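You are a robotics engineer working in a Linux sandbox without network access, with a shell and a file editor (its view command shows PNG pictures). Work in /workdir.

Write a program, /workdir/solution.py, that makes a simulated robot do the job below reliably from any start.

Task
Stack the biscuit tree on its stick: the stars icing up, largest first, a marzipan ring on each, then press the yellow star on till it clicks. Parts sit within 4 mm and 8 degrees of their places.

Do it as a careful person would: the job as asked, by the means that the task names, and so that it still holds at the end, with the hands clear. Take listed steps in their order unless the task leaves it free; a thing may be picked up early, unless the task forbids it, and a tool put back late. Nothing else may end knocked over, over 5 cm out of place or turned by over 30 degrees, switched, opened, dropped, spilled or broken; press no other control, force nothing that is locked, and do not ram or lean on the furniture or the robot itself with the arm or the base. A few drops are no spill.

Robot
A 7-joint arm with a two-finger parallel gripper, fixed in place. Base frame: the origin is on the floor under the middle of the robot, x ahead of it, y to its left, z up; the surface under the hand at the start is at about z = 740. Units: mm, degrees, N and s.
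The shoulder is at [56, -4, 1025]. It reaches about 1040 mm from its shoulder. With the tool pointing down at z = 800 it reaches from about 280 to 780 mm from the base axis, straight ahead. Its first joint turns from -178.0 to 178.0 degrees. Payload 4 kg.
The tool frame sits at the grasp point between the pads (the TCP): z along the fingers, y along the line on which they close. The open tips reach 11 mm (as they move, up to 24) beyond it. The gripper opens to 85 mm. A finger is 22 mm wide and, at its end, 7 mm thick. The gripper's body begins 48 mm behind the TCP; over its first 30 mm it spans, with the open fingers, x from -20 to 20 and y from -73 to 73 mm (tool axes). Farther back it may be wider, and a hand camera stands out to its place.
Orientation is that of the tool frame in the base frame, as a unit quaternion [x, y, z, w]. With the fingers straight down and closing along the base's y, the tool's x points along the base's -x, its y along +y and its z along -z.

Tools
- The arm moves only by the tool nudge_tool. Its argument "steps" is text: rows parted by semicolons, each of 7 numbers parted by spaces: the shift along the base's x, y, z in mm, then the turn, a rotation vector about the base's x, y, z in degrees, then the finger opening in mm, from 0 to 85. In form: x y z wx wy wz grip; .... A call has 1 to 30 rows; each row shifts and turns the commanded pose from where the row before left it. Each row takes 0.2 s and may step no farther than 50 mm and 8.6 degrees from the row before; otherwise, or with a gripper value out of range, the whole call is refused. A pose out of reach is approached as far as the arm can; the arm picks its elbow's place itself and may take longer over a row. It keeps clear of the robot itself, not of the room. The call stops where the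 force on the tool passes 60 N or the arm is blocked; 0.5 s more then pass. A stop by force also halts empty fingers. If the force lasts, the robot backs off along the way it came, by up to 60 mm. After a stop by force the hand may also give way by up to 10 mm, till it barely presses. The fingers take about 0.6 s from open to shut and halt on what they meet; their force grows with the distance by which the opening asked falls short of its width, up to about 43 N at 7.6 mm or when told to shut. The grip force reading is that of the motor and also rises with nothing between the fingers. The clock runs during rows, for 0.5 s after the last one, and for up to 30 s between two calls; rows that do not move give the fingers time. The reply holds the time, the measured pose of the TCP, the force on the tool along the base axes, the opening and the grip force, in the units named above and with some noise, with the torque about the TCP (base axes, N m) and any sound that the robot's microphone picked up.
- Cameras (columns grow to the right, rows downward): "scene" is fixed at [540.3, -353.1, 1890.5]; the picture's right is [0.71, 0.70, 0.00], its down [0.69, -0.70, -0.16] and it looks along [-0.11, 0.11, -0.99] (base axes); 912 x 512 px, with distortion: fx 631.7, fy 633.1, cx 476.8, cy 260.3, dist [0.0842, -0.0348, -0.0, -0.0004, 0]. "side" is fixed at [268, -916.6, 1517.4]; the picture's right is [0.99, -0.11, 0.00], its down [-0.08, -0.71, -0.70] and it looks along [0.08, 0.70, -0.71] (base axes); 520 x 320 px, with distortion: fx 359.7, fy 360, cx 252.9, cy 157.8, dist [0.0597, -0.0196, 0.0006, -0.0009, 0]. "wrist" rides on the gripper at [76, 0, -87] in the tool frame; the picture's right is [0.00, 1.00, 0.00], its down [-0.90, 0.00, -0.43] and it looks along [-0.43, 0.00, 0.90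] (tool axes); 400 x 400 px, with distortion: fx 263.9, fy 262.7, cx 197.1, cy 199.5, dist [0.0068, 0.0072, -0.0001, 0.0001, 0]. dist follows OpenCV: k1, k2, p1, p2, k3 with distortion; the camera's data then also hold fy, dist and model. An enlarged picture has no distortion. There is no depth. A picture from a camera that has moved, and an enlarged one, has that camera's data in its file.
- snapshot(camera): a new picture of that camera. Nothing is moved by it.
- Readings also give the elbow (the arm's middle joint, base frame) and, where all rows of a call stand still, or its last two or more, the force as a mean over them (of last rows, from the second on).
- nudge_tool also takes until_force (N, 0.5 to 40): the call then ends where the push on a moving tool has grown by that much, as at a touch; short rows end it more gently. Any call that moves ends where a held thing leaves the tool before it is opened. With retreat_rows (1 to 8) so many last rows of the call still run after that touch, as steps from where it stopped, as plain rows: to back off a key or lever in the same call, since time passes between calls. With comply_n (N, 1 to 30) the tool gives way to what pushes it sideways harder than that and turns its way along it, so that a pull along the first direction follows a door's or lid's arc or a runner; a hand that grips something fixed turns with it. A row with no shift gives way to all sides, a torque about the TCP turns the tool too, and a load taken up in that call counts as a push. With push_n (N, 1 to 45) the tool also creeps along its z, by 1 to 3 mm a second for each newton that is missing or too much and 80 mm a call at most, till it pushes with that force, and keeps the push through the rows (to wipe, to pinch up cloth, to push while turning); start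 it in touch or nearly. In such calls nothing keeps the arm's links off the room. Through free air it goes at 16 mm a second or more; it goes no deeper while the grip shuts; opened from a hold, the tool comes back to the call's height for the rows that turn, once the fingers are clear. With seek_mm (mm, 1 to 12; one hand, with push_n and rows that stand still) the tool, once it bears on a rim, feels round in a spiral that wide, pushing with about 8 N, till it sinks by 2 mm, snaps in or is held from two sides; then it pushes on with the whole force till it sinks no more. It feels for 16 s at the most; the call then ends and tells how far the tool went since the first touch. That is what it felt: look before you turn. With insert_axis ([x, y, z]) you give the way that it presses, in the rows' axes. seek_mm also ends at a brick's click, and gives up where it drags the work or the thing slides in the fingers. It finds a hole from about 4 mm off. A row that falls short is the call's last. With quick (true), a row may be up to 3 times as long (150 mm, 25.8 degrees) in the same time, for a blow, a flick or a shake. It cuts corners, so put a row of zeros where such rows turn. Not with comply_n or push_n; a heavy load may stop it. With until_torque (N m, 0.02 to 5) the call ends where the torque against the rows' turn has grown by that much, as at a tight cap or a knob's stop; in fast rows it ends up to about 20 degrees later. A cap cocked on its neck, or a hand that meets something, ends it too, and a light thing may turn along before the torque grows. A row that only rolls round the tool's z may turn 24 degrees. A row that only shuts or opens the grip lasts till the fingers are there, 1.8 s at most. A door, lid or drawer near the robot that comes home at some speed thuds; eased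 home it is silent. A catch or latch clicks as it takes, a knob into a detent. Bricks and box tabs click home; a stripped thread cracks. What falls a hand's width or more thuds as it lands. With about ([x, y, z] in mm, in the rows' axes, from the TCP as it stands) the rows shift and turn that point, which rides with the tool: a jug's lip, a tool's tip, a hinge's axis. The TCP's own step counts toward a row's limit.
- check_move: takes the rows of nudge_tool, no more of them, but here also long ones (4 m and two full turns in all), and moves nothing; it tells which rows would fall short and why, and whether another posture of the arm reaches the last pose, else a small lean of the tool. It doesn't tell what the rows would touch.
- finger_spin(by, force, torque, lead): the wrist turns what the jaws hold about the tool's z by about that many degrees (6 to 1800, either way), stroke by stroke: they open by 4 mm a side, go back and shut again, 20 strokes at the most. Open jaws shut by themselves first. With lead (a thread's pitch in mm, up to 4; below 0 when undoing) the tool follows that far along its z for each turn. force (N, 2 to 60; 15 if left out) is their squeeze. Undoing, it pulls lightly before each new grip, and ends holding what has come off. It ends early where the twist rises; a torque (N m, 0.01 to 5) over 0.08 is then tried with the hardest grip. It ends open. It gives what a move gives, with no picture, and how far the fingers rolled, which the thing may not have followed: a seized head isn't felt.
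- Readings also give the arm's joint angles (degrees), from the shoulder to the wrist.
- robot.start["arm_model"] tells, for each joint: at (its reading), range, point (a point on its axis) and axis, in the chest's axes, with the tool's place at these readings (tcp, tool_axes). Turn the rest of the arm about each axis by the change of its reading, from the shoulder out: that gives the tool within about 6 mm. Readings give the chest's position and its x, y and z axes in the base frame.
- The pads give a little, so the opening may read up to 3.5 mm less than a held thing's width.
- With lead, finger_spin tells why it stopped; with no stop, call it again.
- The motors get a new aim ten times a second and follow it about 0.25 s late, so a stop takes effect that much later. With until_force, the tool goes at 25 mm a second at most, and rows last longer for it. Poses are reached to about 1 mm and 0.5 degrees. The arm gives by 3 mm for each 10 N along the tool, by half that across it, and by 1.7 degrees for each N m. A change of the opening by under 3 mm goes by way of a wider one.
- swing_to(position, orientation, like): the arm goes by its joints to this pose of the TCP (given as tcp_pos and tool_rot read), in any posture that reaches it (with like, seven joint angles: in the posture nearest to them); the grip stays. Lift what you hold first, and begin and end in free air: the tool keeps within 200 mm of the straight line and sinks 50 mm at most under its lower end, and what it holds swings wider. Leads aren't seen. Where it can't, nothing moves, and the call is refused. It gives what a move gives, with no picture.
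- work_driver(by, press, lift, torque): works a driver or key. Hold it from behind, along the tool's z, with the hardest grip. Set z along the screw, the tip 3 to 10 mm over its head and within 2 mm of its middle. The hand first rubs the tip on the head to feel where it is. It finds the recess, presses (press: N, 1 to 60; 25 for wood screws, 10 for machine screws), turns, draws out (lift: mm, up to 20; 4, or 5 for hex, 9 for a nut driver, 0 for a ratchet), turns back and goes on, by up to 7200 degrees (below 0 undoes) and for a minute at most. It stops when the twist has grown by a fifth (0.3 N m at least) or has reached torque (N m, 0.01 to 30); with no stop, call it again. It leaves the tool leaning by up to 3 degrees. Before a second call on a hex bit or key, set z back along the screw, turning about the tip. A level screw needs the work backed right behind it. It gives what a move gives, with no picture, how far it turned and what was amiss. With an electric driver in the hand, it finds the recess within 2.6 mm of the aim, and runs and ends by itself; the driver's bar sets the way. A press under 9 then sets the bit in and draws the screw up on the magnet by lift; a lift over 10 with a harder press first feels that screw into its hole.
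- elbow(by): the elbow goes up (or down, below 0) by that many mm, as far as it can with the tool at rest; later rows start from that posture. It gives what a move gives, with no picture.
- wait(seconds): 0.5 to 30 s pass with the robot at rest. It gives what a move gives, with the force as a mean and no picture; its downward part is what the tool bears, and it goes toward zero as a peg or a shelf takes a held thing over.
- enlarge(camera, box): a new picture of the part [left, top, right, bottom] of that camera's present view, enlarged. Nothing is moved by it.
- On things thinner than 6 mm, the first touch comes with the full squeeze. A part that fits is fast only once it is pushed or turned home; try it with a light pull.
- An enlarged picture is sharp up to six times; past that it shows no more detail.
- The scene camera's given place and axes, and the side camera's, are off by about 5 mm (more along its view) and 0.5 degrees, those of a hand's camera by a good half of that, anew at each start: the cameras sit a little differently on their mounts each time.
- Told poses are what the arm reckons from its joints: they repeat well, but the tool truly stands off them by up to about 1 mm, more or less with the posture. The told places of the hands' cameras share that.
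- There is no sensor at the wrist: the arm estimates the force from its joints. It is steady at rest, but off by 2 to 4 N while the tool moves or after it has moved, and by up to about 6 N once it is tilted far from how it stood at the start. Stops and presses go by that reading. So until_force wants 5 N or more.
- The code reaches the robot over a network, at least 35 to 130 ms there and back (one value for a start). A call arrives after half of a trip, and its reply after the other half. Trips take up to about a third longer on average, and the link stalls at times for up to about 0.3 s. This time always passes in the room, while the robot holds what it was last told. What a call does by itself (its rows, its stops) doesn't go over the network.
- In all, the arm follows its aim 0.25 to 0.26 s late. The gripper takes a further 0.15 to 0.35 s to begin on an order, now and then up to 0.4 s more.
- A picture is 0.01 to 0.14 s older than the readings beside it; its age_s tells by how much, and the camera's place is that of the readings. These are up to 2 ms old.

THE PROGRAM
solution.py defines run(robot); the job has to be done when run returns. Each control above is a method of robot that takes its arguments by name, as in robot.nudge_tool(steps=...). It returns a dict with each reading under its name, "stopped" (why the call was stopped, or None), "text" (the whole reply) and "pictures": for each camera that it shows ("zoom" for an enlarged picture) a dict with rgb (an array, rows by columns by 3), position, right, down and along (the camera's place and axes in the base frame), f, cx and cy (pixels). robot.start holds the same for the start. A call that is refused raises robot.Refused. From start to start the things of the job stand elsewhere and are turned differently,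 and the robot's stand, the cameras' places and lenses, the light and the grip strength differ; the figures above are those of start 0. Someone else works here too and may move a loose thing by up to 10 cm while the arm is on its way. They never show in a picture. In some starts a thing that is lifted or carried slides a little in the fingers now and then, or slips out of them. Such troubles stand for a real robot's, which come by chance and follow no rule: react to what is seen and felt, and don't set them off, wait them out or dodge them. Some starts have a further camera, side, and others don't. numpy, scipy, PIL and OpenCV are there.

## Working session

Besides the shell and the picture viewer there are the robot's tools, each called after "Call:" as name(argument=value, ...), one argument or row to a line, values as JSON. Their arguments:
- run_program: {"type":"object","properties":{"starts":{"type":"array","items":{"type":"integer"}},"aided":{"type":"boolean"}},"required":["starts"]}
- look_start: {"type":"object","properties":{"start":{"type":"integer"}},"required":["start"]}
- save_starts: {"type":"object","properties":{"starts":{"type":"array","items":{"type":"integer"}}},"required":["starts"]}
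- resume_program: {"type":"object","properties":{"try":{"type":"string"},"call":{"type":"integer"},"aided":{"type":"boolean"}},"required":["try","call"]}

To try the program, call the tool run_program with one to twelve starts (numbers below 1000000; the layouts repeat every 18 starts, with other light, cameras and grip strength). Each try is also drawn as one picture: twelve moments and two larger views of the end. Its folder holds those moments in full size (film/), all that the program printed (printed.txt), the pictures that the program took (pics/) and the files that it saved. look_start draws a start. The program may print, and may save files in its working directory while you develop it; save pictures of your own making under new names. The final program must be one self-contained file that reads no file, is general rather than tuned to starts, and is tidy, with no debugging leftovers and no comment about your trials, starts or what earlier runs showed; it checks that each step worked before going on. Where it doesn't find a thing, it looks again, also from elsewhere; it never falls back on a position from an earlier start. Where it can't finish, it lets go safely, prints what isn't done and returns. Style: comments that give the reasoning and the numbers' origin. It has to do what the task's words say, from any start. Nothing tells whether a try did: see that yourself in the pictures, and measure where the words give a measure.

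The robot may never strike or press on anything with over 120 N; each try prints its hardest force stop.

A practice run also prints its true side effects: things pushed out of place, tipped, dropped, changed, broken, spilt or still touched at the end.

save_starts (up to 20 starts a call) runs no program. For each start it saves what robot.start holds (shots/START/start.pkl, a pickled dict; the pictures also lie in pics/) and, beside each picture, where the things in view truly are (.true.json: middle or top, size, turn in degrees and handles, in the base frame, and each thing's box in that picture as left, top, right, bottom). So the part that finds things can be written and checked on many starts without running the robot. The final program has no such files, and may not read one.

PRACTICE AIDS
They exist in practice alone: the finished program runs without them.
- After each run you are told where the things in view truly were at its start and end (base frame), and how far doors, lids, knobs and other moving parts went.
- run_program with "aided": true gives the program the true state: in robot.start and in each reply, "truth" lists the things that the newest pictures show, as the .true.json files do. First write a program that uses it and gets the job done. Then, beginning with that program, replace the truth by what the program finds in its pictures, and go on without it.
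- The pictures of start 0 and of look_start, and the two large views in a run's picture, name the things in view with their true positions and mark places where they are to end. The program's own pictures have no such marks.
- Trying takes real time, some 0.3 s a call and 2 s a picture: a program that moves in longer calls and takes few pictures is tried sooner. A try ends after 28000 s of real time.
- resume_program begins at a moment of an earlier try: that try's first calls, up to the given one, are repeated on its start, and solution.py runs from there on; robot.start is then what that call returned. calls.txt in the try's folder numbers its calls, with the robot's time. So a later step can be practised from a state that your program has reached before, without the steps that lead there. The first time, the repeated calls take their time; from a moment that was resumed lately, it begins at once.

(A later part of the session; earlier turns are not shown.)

Call:
run_program(
  starts=[135,136,137,138,139,140,141,142,143,144,145,146],
)

```text
start 135: the program ran to its end; ended at 855 s after 640 calls; force stops 0; side effects: none; picture: runs/050_start135/film.png
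truly, at the start (base frame, mm): tree stand middle [589.0, -151.0, 834.0], turned -134.0 degrees; star biscuit middle [770.0, -51.0, 763.0], turned -132.0 degrees; marzipan ring middle [809.0, -167.0, 746.0], turned 172.0 degrees; star biscuit middle [272.0, -360.0, 745.0], turned -30.0 degrees; marzipan ring middle [919.0, 66.0, 746.0], turned 47.0 degrees; star biscuit middle [574.0, -374.0, 756.0], turned 131.0 degrees; marzipan ring middle [613.0, 161.0, 746.0], turned 86.0 degrees; star biscuit middle [744.0, 207.0, 756.0], turned -79.0 degrees; marzipan ring middle [519.0, -69.0, 746.0], turned 51.0 degrees; star biscuit middle [509.0, -453.0, 745.0], turned 71.0 degrees; marzipan ring middle [452.0, -80.0, 746.0], turned -51.0 degrees; star biscuit middle [904.0, -1.0, 763.0], turned 42.0 degrees; marzipan ring middle [228.0, -278.0, 746.0], turned 85.0 degrees; star biscuit middle [655.0, -282.0, 745.0], turned 158.0 degrees; marzipan ring middle [424.0, -250.0, 764.0], turned -11.0 degrees; sugar star middle [402.0, -175.0, 781.0], turned -35.0 degrees
truly, at the end (base frame, mm): tree stand middle [589.0, -151.0, 834.0], turned -134.0 degrees; star biscuit middle [589.0, -152.0, 765.0], turned -15.0 degrees; marzipan ring middle [589.0, -152.0, 841.0], turned -32.0 degrees; star biscuit middle [589.0, -151.0, 787.0], turned -30.0 degrees; marzipan ring middle [589.0, -152.0, 885.0], turned 102.0 degrees; star biscuit middle [589.0, -151.0, 809.0], turned -89.0 degrees; marzipan ring middle [589.0, -151.0, 863.0], turned -126.0 degrees; star biscuit middle [589.0, -152.0, 830.0], turned -90.0 degrees; marzipan ring middle [589.0, -152.0, 776.0], turned -129.0 degrees; star biscuit middle [589.0, -152.0, 852.0], turned 165.0 degrees; marzipan ring middle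 [590.0, -151.0, 798.0], turned 165.0 degrees; star biscuit middle [589.0, -152.0, 874.0], turned 120.0 degrees; marzipan ring middle [589.0, -151.0, 907.0], turned 129.0 degrees; star biscuit middle [589.0, -152.0, 896.0], turned -165.0 degrees; marzipan ring middle [589.0, -151.0, 819.0], turned 15.0 degrees; sugar star middle [589.0, -151.0, 939.0], turned -74.0 degrees
the 98 mm star: a move was cut short (stopped in row 5: the force on the tool changed by as much as was asked; the commanded pose now lies on the row's line, as far along as the tool got)
The tree is stacked, and the yellow star has clicked on.

start 136: the program ran to its end; ended at 873 s after 653 calls; force stops 0; side effects: none; picture: runs/050_start136/film.png
truly, at the start (base frame, mm): tree stand middle [362.0, -481.0, 834.0], turned 86.0 degrees; star biscuit middle [548.0, -608.0, 763.0], turned -164.0 degrees; marzipan ring middle [735.0, -515.0, 746.0], turned -71.0 degrees; star biscuit middle [114.0, -481.0, 763.0], turned -157.0 degrees; marzipan ring middle [390.0, -599.0, 746.0], turned 14.0 degrees; star biscuit middle [260.0, -685.0, 745.0], turned -90.0 degrees; marzipan ring middle [474.0, -375.0, 746.0], turned -55.0 degrees; star biscuit middle [610.0, -469.0, 763.0], turned 169.0 degrees; marzipan ring middle [430.0, -657.0, 746.0], turned -55.0 degrees; star biscuit middle [-9.0, -534.0, 745.0], turned -105.0 degrees; marzipan ring middle [471.0, -519.0, 746.0], turned 94.0 degrees; star biscuit middle [717.0, -612.0, 759.0], turned -161.0 degrees; marzipan ring middle [291.0, -337.0, 746.0], turned 24.0 degrees; star biscuit middle [688.0, -326.0, 745.0], turned 83.0 degrees; marzipan ring middle [119.0, -662.0, 746.0], turned 175.0 degrees; sugar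 star middle [30.0, -430.0, 763.0], turned 89.0 degrees
truly, at the end (base frame, mm): tree stand middle [362.0, -481.0, 834.0], turned 86.0 degrees; star biscuit middle [362.0, -481.0, 765.0], turned 120.0 degrees; marzipan ring middle [362.0, -481.0, 885.0], turned -19.0 degrees; star biscuit middle [362.0, -481.0, 787.0], turned -105.0 degrees; marzipan ring middle [362.0, -482.0, 776.0], turned 57.0 degrees; star biscuit middle [362.0, -482.0, 809.0], turned -61.0 degrees; marzipan ring middle [362.0, -481.0, 841.0], turned 172.0 degrees; star biscuit middle [362.0, -481.0, 830.0], turned 135.0 degrees; marzipan ring middle [362.0, -481.0, 798.0], turned -78.0 degrees; star biscuit middle [362.0, -481.0, 852.0], turned -45.0 degrees; marzipan ring middle [362.0, -481.0, 907.0], turned -10.0 degrees; star biscuit middle [362.0, -482.0, 874.0], turned -90.0 degrees; marzipan ring middle [362.0, -481.0, 863.0], turned 3.0 degrees; star biscuit middle [362.0, -481.0, 896.0], turned 15.0 degrees; marzipan ring middle [362.0, -482.0, 819.0], turned -30.0 degrees; sugar star middle [362.0, -481.0, 939.0], turned 60.0 degrees
the 98 mm star: a move was cut short (stopped in row 1: the held thing left the tool; the commanded pose is now the measured one)
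the 58 mm star: it is held so that it can't go down the stick
The tree is stacked, and the yellow star has clicked on.

start 137: the program ran to its end; ended at 859 s after 674 calls; force stops 0; side effects: none; picture: runs/050_start137/film.png
truly, at the start (base frame, mm): tree stand middle [579.0, -183.0, 834.0], turned -132.0 degrees; star biscuit middle [488.0, -40.0, 745.0], turned -50.0 degrees; marzipan ring middle [685.0, 37.0, 764.0], turned 123.0 degrees; star biscuit middle [213.0, -394.0, 755.0], turned 135.0 degrees; marzipan ring middle [987.0, -4.0, 746.0], turned -11.0 degrees; star biscuit middle [504.0, -399.0, 763.0], turned 141.0 degrees; marzipan ring middle [379.0, -88.0, 746.0], turned 64.0 degrees; star biscuit middle [870.0, -52.0, 763.0], turned -44.0 degrees; marzipan ring middle [290.0, -220.0, 764.0], turned -139.0 degrees; star biscuit middle [304.0, -468.0, 759.0], turned 124.0 degrees; marzipan ring middle [419.0, -487.0, 746.0], turned -82.0 degrees; star biscuit middle [773.0, 139.0, 755.0], turned -103.0 degrees; marzipan ring middle [368.0, -201.0, 764.0], turned -81.0 degrees; star biscuit middle [441.0, -150.0, 745.0], turned -57.0 degrees; marzipan ring middle [182.0, -267.0, 746.0], turned -67.0 degrees; sugar star middle [361.0, -416.0, 781.0], turned -79.0 degrees
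truly, at the end (base frame, mm): tree stand middle [579.0, -183.0, 834.0], turned -132.0 degrees; star biscuit middle [579.0, -183.0, 765.0], turned -15.0 degrees; marzipan ring middle [580.0, -183.0, 798.0], turned -88.0 degrees; star biscuit middle [580.0, -183.0, 787.0], turned 150.0 degrees; marzipan ring middle [580.0, -183.0, 863.0], turned 35.0 degrees; star biscuit middle [579.0, -183.0, 809.0], turned -30.0 degrees; marzipan ring middle [580.0, -183.0, 841.0], turned 36.0 degrees; star biscuit middle [579.0, -183.0, 830.0], turned -90.0 degrees; marzipan ring middle [579.0, -184.0, 819.0], turned -157.0 degrees; star biscuit middle [579.0, -182.0, 852.0], turned 9.0 degrees; marzipan ring middle [580.0, -183.0, 907.0], turned 54.0 degrees; star biscuit middle [579.0, -184.0, 874.0], turned -75.0 degrees; marzipan ring middle [580.0, -183.0, 776.0], turned -68.0 degrees; star biscuit middle [580.0, -184.0, 896.0], turned -45.0 degrees; marzipan ring middle [579.0, -183.0, 885.0], turned -112.0 degrees; sugar star middle [579.0, -183.0, 939.0], turned -75.0 degrees
ring 5: it is held so that it can't go down the stick
The tree is stacked, and the yellow star has clicked on.

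start 138: the program ran to its end; ended at 815 s after 630 calls; force stops 0; side effects: none; picture: runs/050_start138/film.png
truly, at the start (base frame, mm): tree stand middle [542.0, -258.0, 834.0], turned -134.0 degrees; star biscuit middle [677.0, -348.0, 745.0], turned -129.0 degrees; marzipan ring middle [682.0, -127.0, 764.0], turned 129.0 degrees; star biscuit middle [314.0, -405.0, 763.0], turned -113.0 degrees; marzipan ring middle [355.0, -154.0, 746.0], turned 75.0 degrees; star biscuit middle [516.0, -503.0, 745.0], turned -94.0 degrees; marzipan ring middle [647.0, 119.0, 746.0], turned 82.0 degrees; star biscuit middle [752.0, -202.0, 763.0], turned -93.0 degrees; marzipan ring middle [561.0, -113.0, 746.0], turned -12.0 degrees; star biscuit middle [377.0, -553.0, 763.0], turned 67.0 degrees; marzipan ring middle [253.0, -258.0, 746.0], turned -167.0 degrees; star biscuit middle [748.0, 92.0, 745.0], turned 131.0 degrees; marzipan ring middle [486.0, -102.0, 746.0], turned -48.0 degrees; star biscuit middle [846.0, 13.0, 745.0], turned -76.0 degrees; marzipan ring middle [177.0, -330.0, 746.0], turned 164.0 degrees; sugar star middle [500.0, -141.0, 763.0], turned 52.0 degrees
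truly, at the end (base frame, mm): tree stand middle [542.0, -258.0, 834.0], turned -134.0 degrees; star biscuit middle [542.0, -258.0, 765.0], turned -105.0 degrees; marzipan ring middle [542.0, -258.0, 776.0], turned -107.0 degrees; star biscuit middle [542.0, -258.0, 787.0], turned -105.0 degrees; marzipan ring middle [542.0, -258.0, 841.0], turned 59.0 degrees; star biscuit middle [542.0, -258.0, 809.0], turned -90.0 degrees; marzipan ring middle [541.0, -258.0, 885.0], turned 39.0 degrees; star biscuit middle [542.0, -257.0, 830.0], turned -120.0 degrees; marzipan ring middle [541.0, -258.0, 798.0], turned -180.0 degrees; star biscuit middle [542.0, -257.0, 852.0], turned 120.0 degrees; marzipan ring middle [542.0, -258.0, 863.0], turned 139.0 degrees; star biscuit middle [541.0, -258.0, 874.0], turned 135.0 degrees; marzipan ring middle [542.0, -258.0, 819.0], turned 90.0 degrees; star biscuit middle [541.0, -258.0, 896.0], turned -45.0 degrees; marzipan ring middle [542.0, -258.0, 907.0], turned 126.0 degrees; sugar star middle [542.0, -258.0, 939.0], turned -75.0 degrees
ring 3: it is no longer where it was
The tree is stacked, and the yellow star has clicked on.

start 139: the program ran to its end; ended at 811 s after 602 calls; force stops 0; side effects: none; picture: runs/050_start139/film.png
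truly, at the start (base frame, mm): tree stand middle [441.0, 270.0, 834.0], turned -46.0 degrees; star biscuit middle [351.0, 495.0, 763.0], turned 39.0 degrees; marzipan ring middle [73.0, 415.0, 746.0], turned 40.0 degrees; star biscuit middle [605.0, 35.0, 763.0], turned -42.0 degrees; marzipan ring middle [420.0, 575.0, 746.0], turned -121.0 degrees; star biscuit middle [617.0, 230.0, 763.0], turned -28.0 degrees; marzipan ring middle [389.0, 653.0, 746.0], turned -35.0 degrees; star biscuit middle [170.0, 549.0, 756.0], turned -81.0 degrees; marzipan ring middle [502.0, 2.0, 764.0], turned 163.0 degrees; star biscuit middle [708.0, 151.0, 763.0], turned -151.0 degrees; marzipan ring middle [646.0, -81.0, 746.0], turned 46.0 degrees; star biscuit middle [330.0, 341.0, 758.0], turned 54.0 degrees; marzipan ring middle [687.0, -26.0, 746.0], turned -76.0 degrees; star biscuit middle [323.0, 165.0, 745.0], turned -178.0 degrees; marzipan ring middle [762.0, 88.0, 746.0], turned 120.0 degrees; sugar star middle [516.0, 416.0, 763.0], turned -126.0 degrees
truly, at the end (base frame, mm): tree stand middle [441.0, 270.0, 834.0], turned -46.0 degrees; star biscuit middle [441.0, 269.0, 765.0], turned 15.0 degrees; marzipan ring middle [441.0, 270.0, 841.0], turned -164.0 degrees; star biscuit middle [441.0, 271.0, 787.0], turned 150.0 degrees; marzipan ring middle [441.0, 270.0, 907.0], turned 172.0 degrees; star biscuit middle [441.0, 270.0, 809.0], turned -30.0 degrees; marzipan ring middle [441.0, 270.0, 776.0], turned -166.0 degrees; star biscuit middle [441.0, 269.0, 830.0], turned -120.0 degrees; marzipan ring middle [441.0, 270.0, 798.0], turned 32.0 degrees; star biscuit middle [441.0, 270.0, 852.0], turned -135.0 degrees; marzipan ring middle [441.0, 270.0,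 885.0], turned -42.0 degrees; star biscuit middle [441.0, 270.0, 874.0], turned 75.0 degrees; marzipan ring middle [442.0, 270.0, 863.0], turned -159.0 degrees; star biscuit middle [441.0, 271.0, 896.0], turned 0.0 degrees; marzipan ring middle [441.0, 270.0, 819.0], turned 161.0 degrees; sugar star middle [441.0, 270.0, 939.0], turned -15.0 degrees
The tree is stacked, and the yellow star has clicked on.

start 140: the program ran to its end; ended at 767 s after 612 calls; force stops 0; side effects: none; picture: runs/050_start140/film.png
truly, at the start (base frame, mm): tree stand middle [569.0, -273.0, 834.0], turned -137.0 degrees; star biscuit middle [756.0, -364.0, 745.0], turned 36.0 degrees; marzipan ring middle [721.0, 133.0, 746.0], turned 13.0 degrees; star biscuit middle [340.0, -498.0, 763.0], turned 75.0 degrees; marzipan ring middle [749.0, 98.0, 746.0], turned 116.0 degrees; star biscuit middle [608.0, -497.0, 755.0], turned -57.0 degrees; marzipan ring middle [646.0, -47.0, 764.0], turned -18.0 degrees; star biscuit middle [815.0, -65.0, 763.0], turned -158.0 degrees; marzipan ring middle [288.0, -317.0, 746.0], turned -6.0 degrees; star biscuit middle [414.0, -595.0, 763.0], turned 62.0 degrees; marzipan ring middle [455.0, -223.0, 746.0], turned 52.0 degrees; star biscuit middle [540.0, -86.0, 745.0], turned 126.0 degrees; marzipan ring middle [315.0, -195.0, 746.0], turned 93.0 degrees; star biscuit middle [943.0, -156.0, 745.0], turned -158.0 degrees; marzipan ring middle [192.0, -424.0, 746.0], turned 24.0 degrees; sugar star middle [458.0, -318.0, 781.0], turned 98.0 degrees
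truly, at the end (base frame, mm): tree stand middle [569.0, -273.0, 834.0], turned -137.0 degrees; star biscuit middle [570.0, -273.0, 765.0], turned 60.0 degrees; marzipan ring middle [569.0, -273.0, 907.0], turned -22.0 degrees; star biscuit middle [569.0, -273.0, 787.0], turned 120.0 degrees; marzipan ring middle [569.0, -274.0, 863.0], turned 70.0 degrees; star biscuit middle [569.0, -274.0, 809.0], turned -15.0 degrees; marzipan ring middle [569.0, -273.0, 841.0], turned 179.0 degrees; star biscuit middle [569.0, -273.0, 830.0], turned 180.0 degrees; marzipan ring middle [569.0, -273.0, 798.0], turned 115.0 degrees; star biscuit middle [570.0, -272.0, 852.0], turned -15.0 degrees; marzipan ring middle [570.0, -273.0, 776.0], turned 104.0 degrees; star biscuit middle [569.0, -273.0, 874.0], turned -180.0 degrees; marzipan ring middle [569.0, -273.0, 819.0], turned 179.0 degrees; star biscuit middle [569.0, -274.0, 896.0], turned 120.0 degrees; marzipan ring middle [569.0, -273.0, 885.0], turned 106.0 degrees; sugar star middle [569.0, -273.0, 939.0], turned -90.0 degrees
The tree is stacked, and the yellow star has clicked on.

start 141: the program ran to its end; ended at 852 s after 643 calls; force stops 0; side effects: none; picture: runs/050_start141/film.png
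truly, at the start (base frame, mm): tree stand middle [460.0, -155.0, 834.0], turned 46.0 degrees; star biscuit middle [624.0, -78.0, 763.0], turned -31.0 degrees; marzipan ring middle [894.0, -153.0, 746.0], turned -131.0 degrees; star biscuit middle [296.0, -524.0, 755.0], turned 136.0 degrees; marzipan ring middle [836.0, -34.0, 764.0], turned 115.0 degrees; star biscuit middle [552.0, -521.0, 756.0], turned 60.0 degrees; marzipan ring middle [648.0, -364.0, 746.0], turned -100.0 degrees; star biscuit middle [785.0, -258.0, 745.0], turned 25.0 degrees; marzipan ring middle [166.0, -380.0, 746.0], turned 110.0 degrees; star biscuit middle [415.0, -478.0, 763.0], turned 93.0 degrees; marzipan ring middle [269.0, -335.0, 746.0], turned -54.0 degrees; star biscuit middle [595.0, -244.0, 745.0], turned 64.0 degrees; marzipan ring middle [570.0, -369.0, 746.0], turned -144.0 degrees; star biscuit middle [656.0, 79.0, 763.0], turned -150.0 degrees; marzipan ring middle [392.0, -280.0, 764.0], turned -15.0 degrees; sugar star middle [348.0, -430.0, 781.0], turned -75.0 degrees
truly, at the end (base frame, mm): tree stand middle [460.0, -155.0, 834.0], turned 46.0 degrees; star biscuit middle [460.0, -156.0, 765.0], turned 120.0 degrees; marzipan ring middle [460.0, -155.0, 885.0], turned -179.0 degrees; star biscuit middle [460.0, -156.0, 787.0], turned 150.0 degrees; marzipan ring middle [459.0, -156.0, 841.0], turned -33.0 degrees; star biscuit middle [460.0, -155.0, 809.0], turned -45.0 degrees; marzipan ring middle [459.0, -155.0, 798.0], turned 138.0 degrees; star biscuit middle [460.0, -155.0, 830.0], turned -30.0 degrees; marzipan ring middle [459.0, -155.0, 863.0], turned -36.0 degrees; star biscuit middle [460.0, -155.0, 852.0], turned 104.0 degrees; marzipan ring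 middle [460.0, -155.0, 907.0], turned 87.0 degrees; star biscuit middle [460.0, -155.0, 874.0], turned 45.0 degrees; marzipan ring middle [459.0, -155.0, 819.0], turned -143.0 degrees; star biscuit middle [460.0, -155.0, 896.0], turned 165.0 degrees; marzipan ring middle [460.0, -156.0, 776.0], turned 44.0 degrees; sugar star middle [460.0, -155.0, 939.0], turned 60.0 degrees
the 108 mm star: the fingers didn't close on it properly
The tree is stacked, and the yellow star has clicked on.

start 142: the program ran to its end; ended at 834 s after 635 calls; force stops 0; side effects: none; picture: runs/050_start142/film.png
truly, at the start (base frame, mm): tree stand middle [576.0, -322.0, 834.0], turned -135.0 degrees; star biscuit middle [723.0, -164.0, 763.0], turned 50.0 degrees; marzipan ring middle [530.0, -199.0, 751.0], turned 103.0 degrees; star biscuit middle [435.0, -474.0, 763.0], turned 55.0 degrees; marzipan ring middle [663.0, -113.0, 764.0], turned -17.0 degrees; star biscuit middle [592.0, -514.0, 755.0], turned -114.0 degrees; marzipan ring middle [544.0, -41.0, 746.0], turned -155.0 degrees; star biscuit middle [817.0, -31.0, 745.0], turned -134.0 degrees; marzipan ring middle [525.0, -437.0, 764.0], turned 83.0 degrees; star biscuit middle [314.0, -607.0, 745.0], turned -34.0 degrees; marzipan ring middle [526.0, -586.0, 746.0], turned 74.0 degrees; star biscuit middle [885.0, -251.0, 745.0], turned -74.0 degrees; marzipan ring middle [328.0, -512.0, 764.0], turned 9.0 degrees; star biscuit middle [440.0, -208.0, 745.0], turned -53.0 degrees; marzipan ring middle [491.0, -262.0, 746.0], turned -71.0 degrees; sugar star middle [246.0, -525.0, 763.0], turned 177.0 degrees
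truly, at the end (base frame, mm): tree stand middle [576.0, -322.0, 834.0], turned -135.0 degrees; star biscuit middle [576.0, -321.0, 765.0], turned 0.0 degrees; marzipan ring middle [576.0, -322.0, 907.0], turned -26.0 degrees; star biscuit middle [577.0, -322.0, 787.0], turned 60.0 degrees; marzipan ring middle [577.0, -322.0, 863.0], turned -30.0 degrees; star biscuit middle [576.0, -322.0, 809.0], turned -75.0 degrees; marzipan ring middle [576.0, -322.0, 885.0], turned 14.0 degrees; star biscuit middle [576.0, -321.0, 830.0], turned 179.0 degrees; marzipan ring middle [576.0, -322.0, 798.0], turned 96.0 degrees; star biscuit middle [576.0, -322.0, 852.0], turned 150.0 degrees; marzipan ring middle [576.0, -322.0, 776.0], turned 106.0 degrees; star biscuit middle [576.0, -321.0, 874.0], turned -120.0 degrees; marzipan ring middle [577.0, -322.0, 819.0], turned 25.0 degrees; star biscuit middle [576.0, -322.0, 896.0], turned 135.0 degrees; marzipan ring middle [576.0, -322.0, 841.0], turned 68.0 degrees; sugar star middle [576.0, -322.0, 939.0], turned -120.0 degrees
the 58 mm star: it is no longer where it was
The tree is stacked, and the yellow star has clicked on.

start 143: the program ran to its end; ended at 768 s after 585 calls; force stops 0; side effects: none; picture: runs/050_start143/film.png
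truly, at the start (base frame, mm): tree stand middle [444.0, 409.0, 834.0], turned 42.0 degrees; star biscuit middle [257.0, 661.0, 760.0], turned 113.0 degrees; marzipan ring middle [82.0, 362.0, 746.0], turned -12.0 degrees; star biscuit middle [523.0, 57.0, 763.0], turned -131.0 degrees; marzipan ring middle [348.0, 612.0, 746.0], turned 127.0 degrees; star biscuit middle [544.0, 278.0, 763.0], turned 1.0 degrees; marzipan ring middle [129.0, 631.0, 746.0], turned 13.0 degrees; star biscuit middle [314.0, 288.0, 745.0], turned -43.0 degrees; marzipan ring middle [593.0, 186.0, 764.0], turned -31.0 degrees; star biscuit middle [691.0, 252.0, 754.0], turned 14.0 degrees; marzipan ring middle [466.0, -23.0, 746.0], turned -33.0 degrees; star biscuit middle [9.0, 496.0, 745.0], turned -100.0 degrees; marzipan ring middle [420.0, 226.0, 764.0], turned 32.0 degrees; star biscuit middle [240.0, 522.0, 763.0], turned 43.0 degrees; marzipan ring middle [361.0, 93.0, 746.0], turned -149.0 degrees; sugar star middle [565.0, -23.0, 763.0], turned 98.0 degrees
truly, at the end (base frame, mm): tree stand middle [444.0, 409.0, 834.0], turned 42.0 degrees; star biscuit middle [443.0, 408.0, 765.0], turned 60.0 degrees; marzipan ring middle [445.0, 409.0, 863.0], turned -117.0 degrees; star biscuit middle [444.0, 410.0, 787.0], turned -60.0 degrees; marzipan ring middle [444.0, 409.0, 798.0], turned -152.0 degrees; star biscuit middle [445.0, 409.0, 809.0], turned 15.0 degrees; marzipan ring middle [444.0, 409.0, 885.0], turned -69.0 degrees; star biscuit middle [444.0, 408.0, 830.0], turned -90.0 degrees; marzipan ring middle [445.0, 409.0, 841.0], turned -39.0 degrees; star biscuit middle [444.0, 408.0, 852.0], turned 46.0 degrees; marzipan ring middle [445.0, 409.0, 907.0], turned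 -174.0 degrees; star biscuit middle [444.0, 409.0, 874.0], turned -90.0 degrees; marzipan ring middle [445.0, 409.0, 776.0], turned -170.0 degrees; star biscuit middle [445.0, 408.0, 896.0], turned 30.0 degrees; marzipan ring middle [445.0, 408.0, 819.0], turned 72.0 degrees; sugar star middle [444.0, 409.0, 939.0], turned 90.0 degrees
The tree is stacked, and the yellow star has clicked on.

start 144: the program ran to its end; ended at 830 s after 592 calls; force stops 0; side effects: none; picture: runs/050_start144/film.png
truly, at the start (base frame, mm): tree stand middle [581.0, -171.0, 834.0], turned -133.0 degrees; star biscuit middle [693.0, 188.0, 759.0], turned 152.0 degrees; marzipan ring middle [579.0, 142.0, 746.0], turned -81.0 degrees; star biscuit middle [238.0, -354.0, 755.0], turned 146.0 degrees; marzipan ring middle [563.0, -264.0, 746.0], turned -74.0 degrees; star biscuit middle [595.0, -459.0, 745.0], turned 164.0 degrees; marzipan ring middle [861.0, 36.0, 746.0], turned 78.0 degrees; star biscuit middle [685.0, -55.0, 763.0], turned 11.0 degrees; marzipan ring middle [341.0, -267.0, 764.0], turned -77.0 degrees; star biscuit middle [462.0, -515.0, 745.0], turned -29.0 degrees; marzipan ring middle [474.0, -102.0, 746.0], turned -86.0 degrees; star biscuit middle [858.0, -54.0, 761.0], turned -135.0 degrees; marzipan ring middle [373.0, -211.0, 764.0], turned -168.0 degrees; star biscuit middle [757.0, -199.0, 745.0], turned -79.0 degrees; marzipan ring middle [323.0, -125.0, 746.0], turned -148.0 degrees; sugar star middle [650.0, -266.0, 763.0], turned 59.0 degrees
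truly, at the end (base frame, mm): tree stand middle [581.0, -171.0, 834.0], turned -133.0 degrees; star biscuit middle [582.0, -172.0, 765.0], turned 105.0 degrees; marzipan ring middle [581.0, -172.0, 885.0], turned 88.0 degrees; star biscuit middle [581.0, -171.0, 787.0], turned -15.0 degrees; marzipan ring middle [582.0, -172.0, 776.0], turned 122.0 degrees; star biscuit middle [581.0, -172.0, 809.0], turned 135.0 degrees; marzipan ring middle [582.0, -172.0, 907.0], turned -64.0 degrees; star biscuit middle [581.0, -171.0, 830.0], turned -14.0 degrees; marzipan ring middle [581.0, -172.0, 819.0], turned 126.0 degrees; star biscuit middle [582.0, -171.0, 852.0], turned 136.0 degrees; marzipan ring middle [581.0, -171.0, 798.0], turned -62.0 degrees; star biscuit middle [582.0, -171.0, 874.0], turned 180.0 degrees; marzipan ring middle [582.0, -171.0, 841.0], turned 4.0 degrees; star biscuit middle [581.0, -171.0, 896.0], turned -122.0 degrees; marzipan ring middle [582.0, -172.0, 863.0], turned 11.0 degrees; sugar star middle [581.0, -171.0, 939.0], turned -90.0 degrees
the 108 mm star: it is no longer where it was
The tree is stacked, and the yellow star has clicked on.

start 145: the program ran to its end; ended at 769 s after 580 calls; force stops 0; side effects: none; picture: runs/050_start145/film.png
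truly, at the start (base frame, mm): tree stand middle [593.0, -301.0, 834.0], turned 47.0 degrees; star biscuit middle [776.0, -356.0, 745.0], turned 24.0 degrees; marzipan ring middle [722.0, 33.0, 746.0], turned 5.0 degrees; star biscuit middle [307.0, -520.0, 745.0], turned -49.0 degrees; marzipan ring middle [714.0, -231.0, 764.0], turned -81.0 degrees; star biscuit middle [573.0, -486.0, 760.0], turned -111.0 degrees; marzipan ring middle [478.0, -259.0, 746.0], turned 175.0 degrees; star biscuit middle [841.0, -113.0, 763.0], turned 140.0 degrees; marzipan ring middle [520.0, -218.0, 746.0], turned -92.0 degrees; star biscuit middle [364.0, -320.0, 763.0], turned 134.0 degrees; marzipan ring middle [259.0, -441.0, 746.0], turned 72.0 degrees; star biscuit middle [824.0, 28.0, 745.0], turned 2.0 degrees; marzipan ring middle [418.0, -171.0, 746.0], turned -101.0 degrees; star biscuit middle [863.0, -222.0, 745.0], turned 155.0 degrees; marzipan ring middle [392.0, -581.0, 746.0], turned -68.0 degrees; sugar star middle [433.0, -226.0, 763.0], turned 45.0 degrees
truly, at the end (base frame, mm): tree stand middle [593.0, -301.0, 834.0], turned 47.0 degrees; star biscuit middle [593.0, -300.0, 765.0], turned 15.0 degrees; marzipan ring middle [593.0, -301.0, 907.0], turned -11.0 degrees; star biscuit middle [593.0, -300.0, 787.0], turned -45.0 degrees; marzipan ring middle [593.0, -301.0, 798.0], turned 44.0 degrees; star biscuit middle [593.0, -300.0, 809.0], turned -120.0 degrees; marzipan ring middle [593.0, -300.0, 776.0], turned 130.0 degrees; star biscuit middle [593.0, -301.0, 830.0], turned 134.0 degrees; marzipan ring middle [593.0, -301.0, 819.0], turned 40.0 degrees; star biscuit middle [592.0, -301.0, 852.0], turned 135.0 degrees; marzipan ring middle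 [593.0, -301.0, 885.0], turned -102.0 degrees; star biscuit middle [593.0, -301.0, 874.0], turned 60.0 degrees; marzipan ring middle [594.0, -301.0, 841.0], turned 52.0 degrees; star biscuit middle [593.0, -301.0, 896.0], turned -105.0 degrees; marzipan ring middle [593.0, -301.0, 863.0], turned 94.0 degrees; sugar star middle [593.0, -301.0, 939.0], turned -150.0 degrees
The tree is stacked, and the yellow star has clicked on.

start 146: the program ran to its end; ended at 953 s after 709 calls; force stops 0; side effects: none; picture: runs/050_start146/film.png
truly, at the start (base frame, mm): tree stand middle [610.0, -115.0, 834.0], turned -129.0 degrees; star biscuit middle [802.0, -182.0, 745.0], turned 92.0 degrees; marzipan ring middle [821.0, 20.0, 764.0], turned 115.0 degrees; star biscuit middle [379.0, -416.0, 763.0], turned 47.0 degrees; marzipan ring middle [488.0, -6.0, 746.0], turned 19.0 degrees; star biscuit middle [580.0, -495.0, 756.0], turned -66.0 degrees; marzipan ring middle [534.0, 59.0, 746.0], turned -48.0 degrees; star biscuit middle [899.0, 82.0, 762.0], turned -58.0 degrees; marzipan ring middle [454.0, -164.0, 746.0], turned -9.0 degrees; star biscuit middle [420.0, -519.0, 761.0], turned -66.0 degrees; marzipan ring middle [511.0, -300.0, 764.0], turned 117.0 degrees; star biscuit middle [893.0, -55.0, 763.0], turned -89.0 degrees; marzipan ring middle [470.0, -78.0, 746.0], turned 164.0 degrees; star biscuit middle [768.0, -24.0, 763.0], turned -77.0 degrees; marzipan ring middle [341.0, -268.0, 764.0], turned -119.0 degrees; sugar star middle [220.0, -257.0, 763.0], turned 118.0 degrees
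truly, at the end (base frame, mm): tree stand middle [610.0, -115.0, 834.0], turned -129.0 degrees; star biscuit middle [610.0, -115.0, 765.0], turned 135.0 degrees; marzipan ring middle [610.0, -115.0, 885.0], turned 27.0 degrees; star biscuit middle [609.0, -115.0, 787.0], turned 120.0 degrees; marzipan ring middle [610.0, -115.0, 798.0], turned 74.0 degrees; star biscuit middle [609.0, -115.0, 809.0], turned -60.0 degrees; marzipan ring middle [610.0, -115.0, 863.0], turned -24.0 degrees; star biscuit middle [610.0, -115.0, 830.0], turned -119.0 degrees; marzipan ring middle [610.0, -115.0, 776.0], turned -133.0 degrees; star biscuit middle [610.0, -115.0, 852.0], turned 30.0 degrees; marzipan ring middle [609.0, -116.0, 819.0], turned -175.0 degrees; star biscuit middle [611.0, -116.0, 874.0], turned -150.0 degrees; marzipan ring middle [610.0, -116.0, 841.0], turned -135.0 degrees; star biscuit middle [610.0, -116.0, 896.0], turned -75.0 degrees; marzipan ring middle [610.0, -116.0, 907.0], turned -7.0 degrees; sugar star middle [610.0, -115.0, 939.0], turned -60.0 degrees
the 78 mm star: the fingers didn't close on it properly
the 78 mm star: it slid away as it was gripped
The tree is stacked, and the yellow star has clicked on.
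```

```bash
cd /workdir && cmp solution.py solution_050.py && echo "same as run 050"; grep -nE "open\(|pickle|truth|\.json|start [0-9]|trial|TODO|debug" solution.py; grep -nE "^(import|from) " solution.py; ls runs/050_start135/film; ls runs/050_start135/pics | tail -3; python3 - <<'EOF'
import glob
from PIL import Image, ImageDraw
W=Image.new('RGB',(4*400,3*300),'white')
for i,s in enumerate(range(135,147)):
    im=Image.open(f'runs/050_start{s}/film.png').convert('RGB')
    if i==0: print(im.size)
    p=sorted(glob.glob(f'runs/050_start{s}/pics/*.png'))[-1]
    t=Image.open(p).convert('RGB'); t.thumbnail((400,300)); ImageDraw.Draw(t).text((4,4),str(s),fill='white')
    W.paste(t,(i%4*400,i//4*300))
W.save('v/ends.jpg',quality=88)
EOF
```

```text
same as run 050
7:from collections import namedtuple
8:from contextlib import suppress
9:from functools import lru_cache
10:from itertools import combinations
12:import cv2
13:import numpy as np
14:from scipy.linalg import block_diag
15:from scipy.optimize import least_squares
16:from scipy.spatial.transform import Rotation
00_0s.png
01_36s.png
02_61s.png
03_93s.png
04_136s.png
05_205s.png
06_257s.png
07_363s.png
08_506s.png
09_665s.png
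10_738s.png
11_855s.png
681_zoom.png
688_zoom.json
688_zoom.png
(1280, 1000)
```

View /workdir/v/ends.jpg

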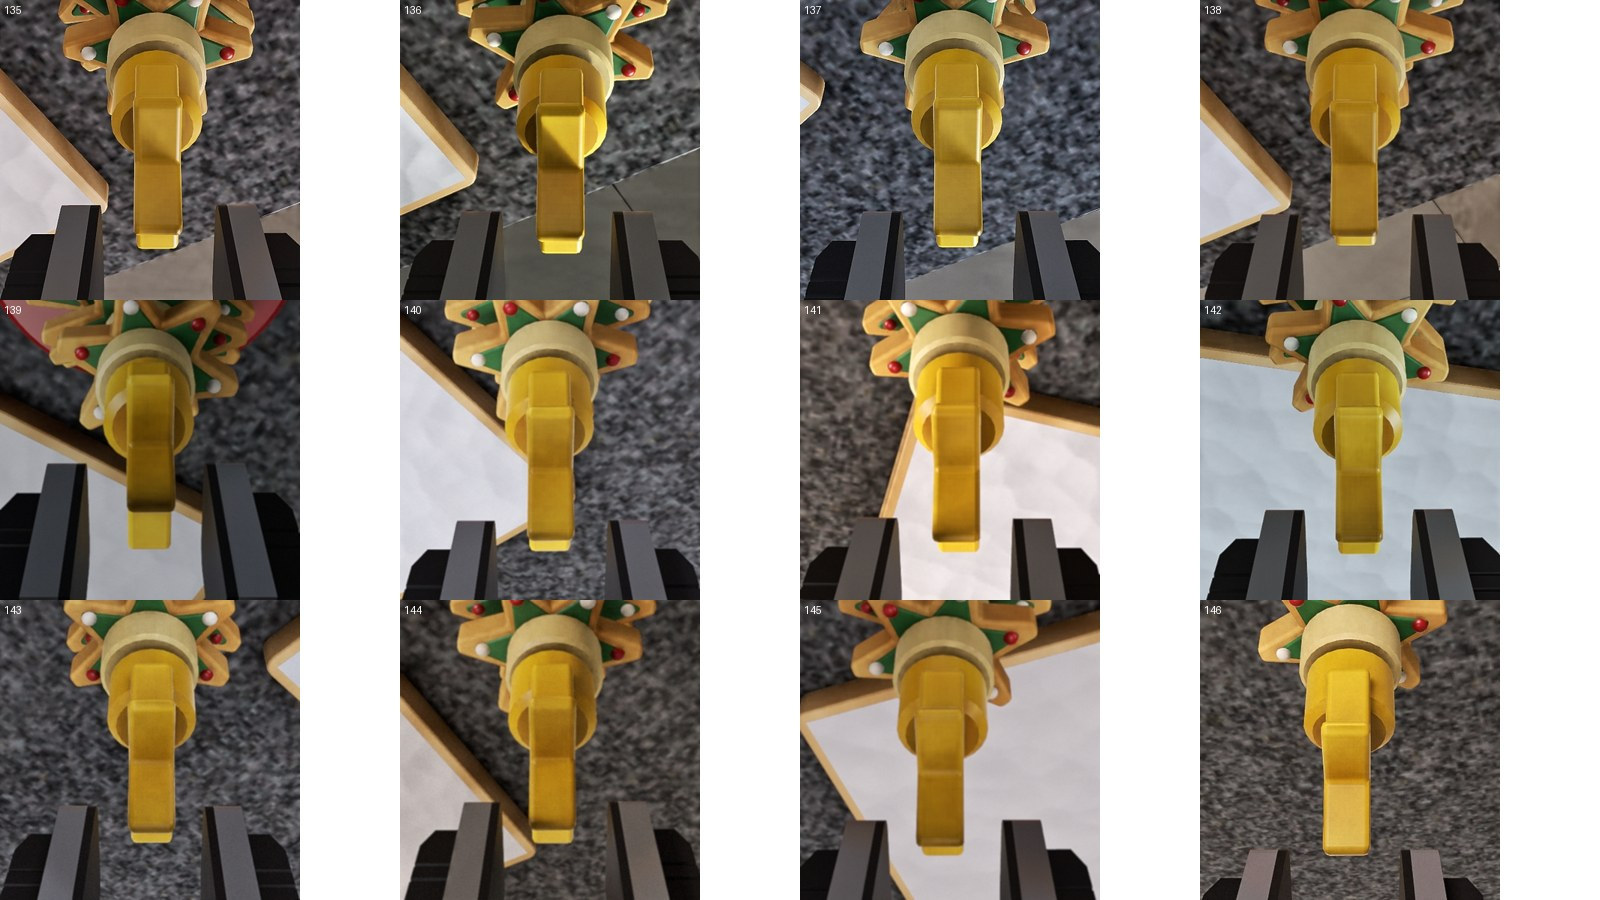

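View /workdir/runs/050_start136/film.png

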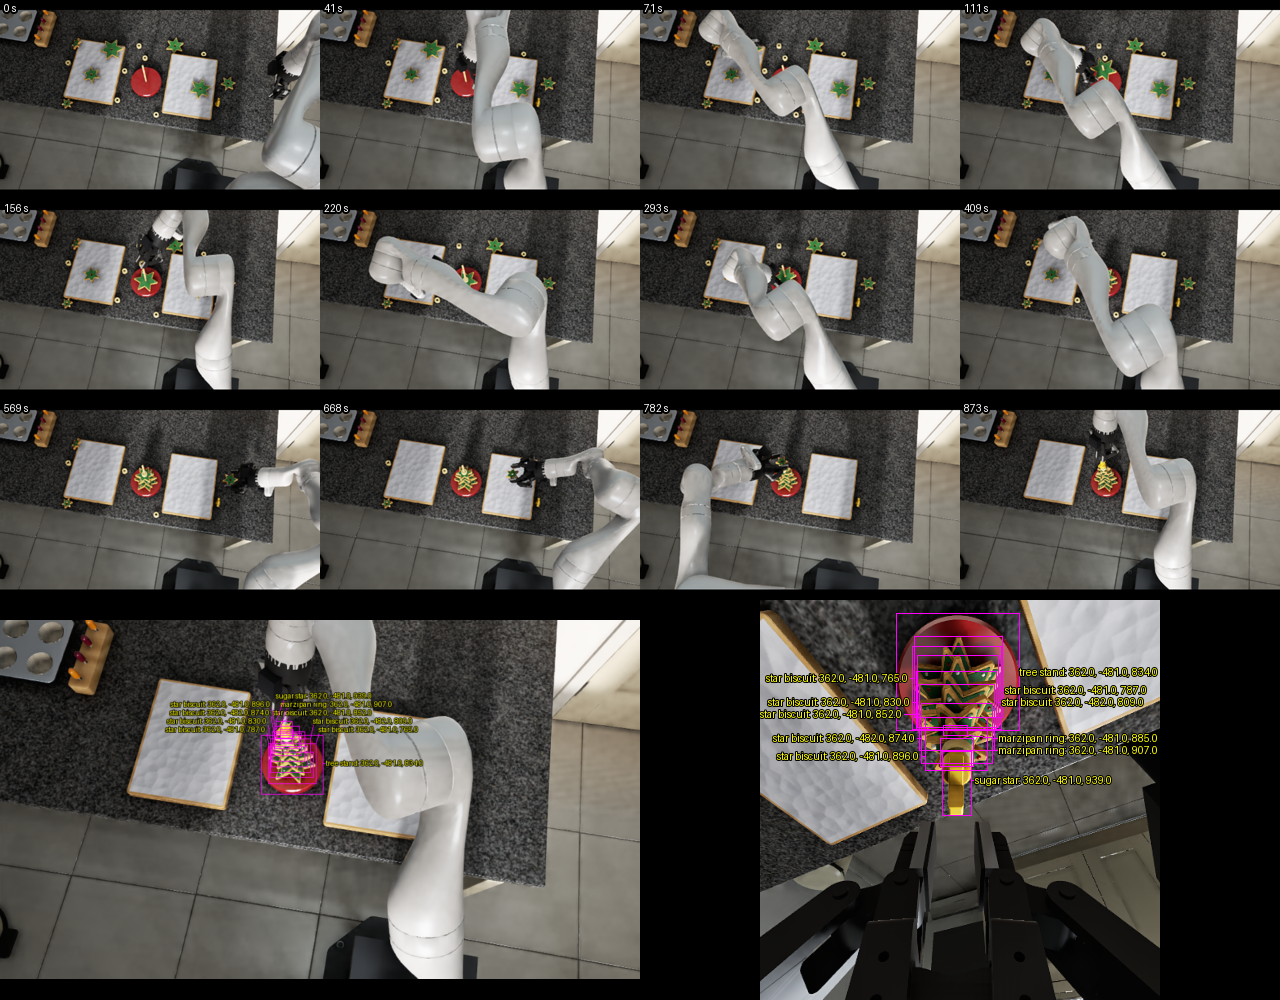

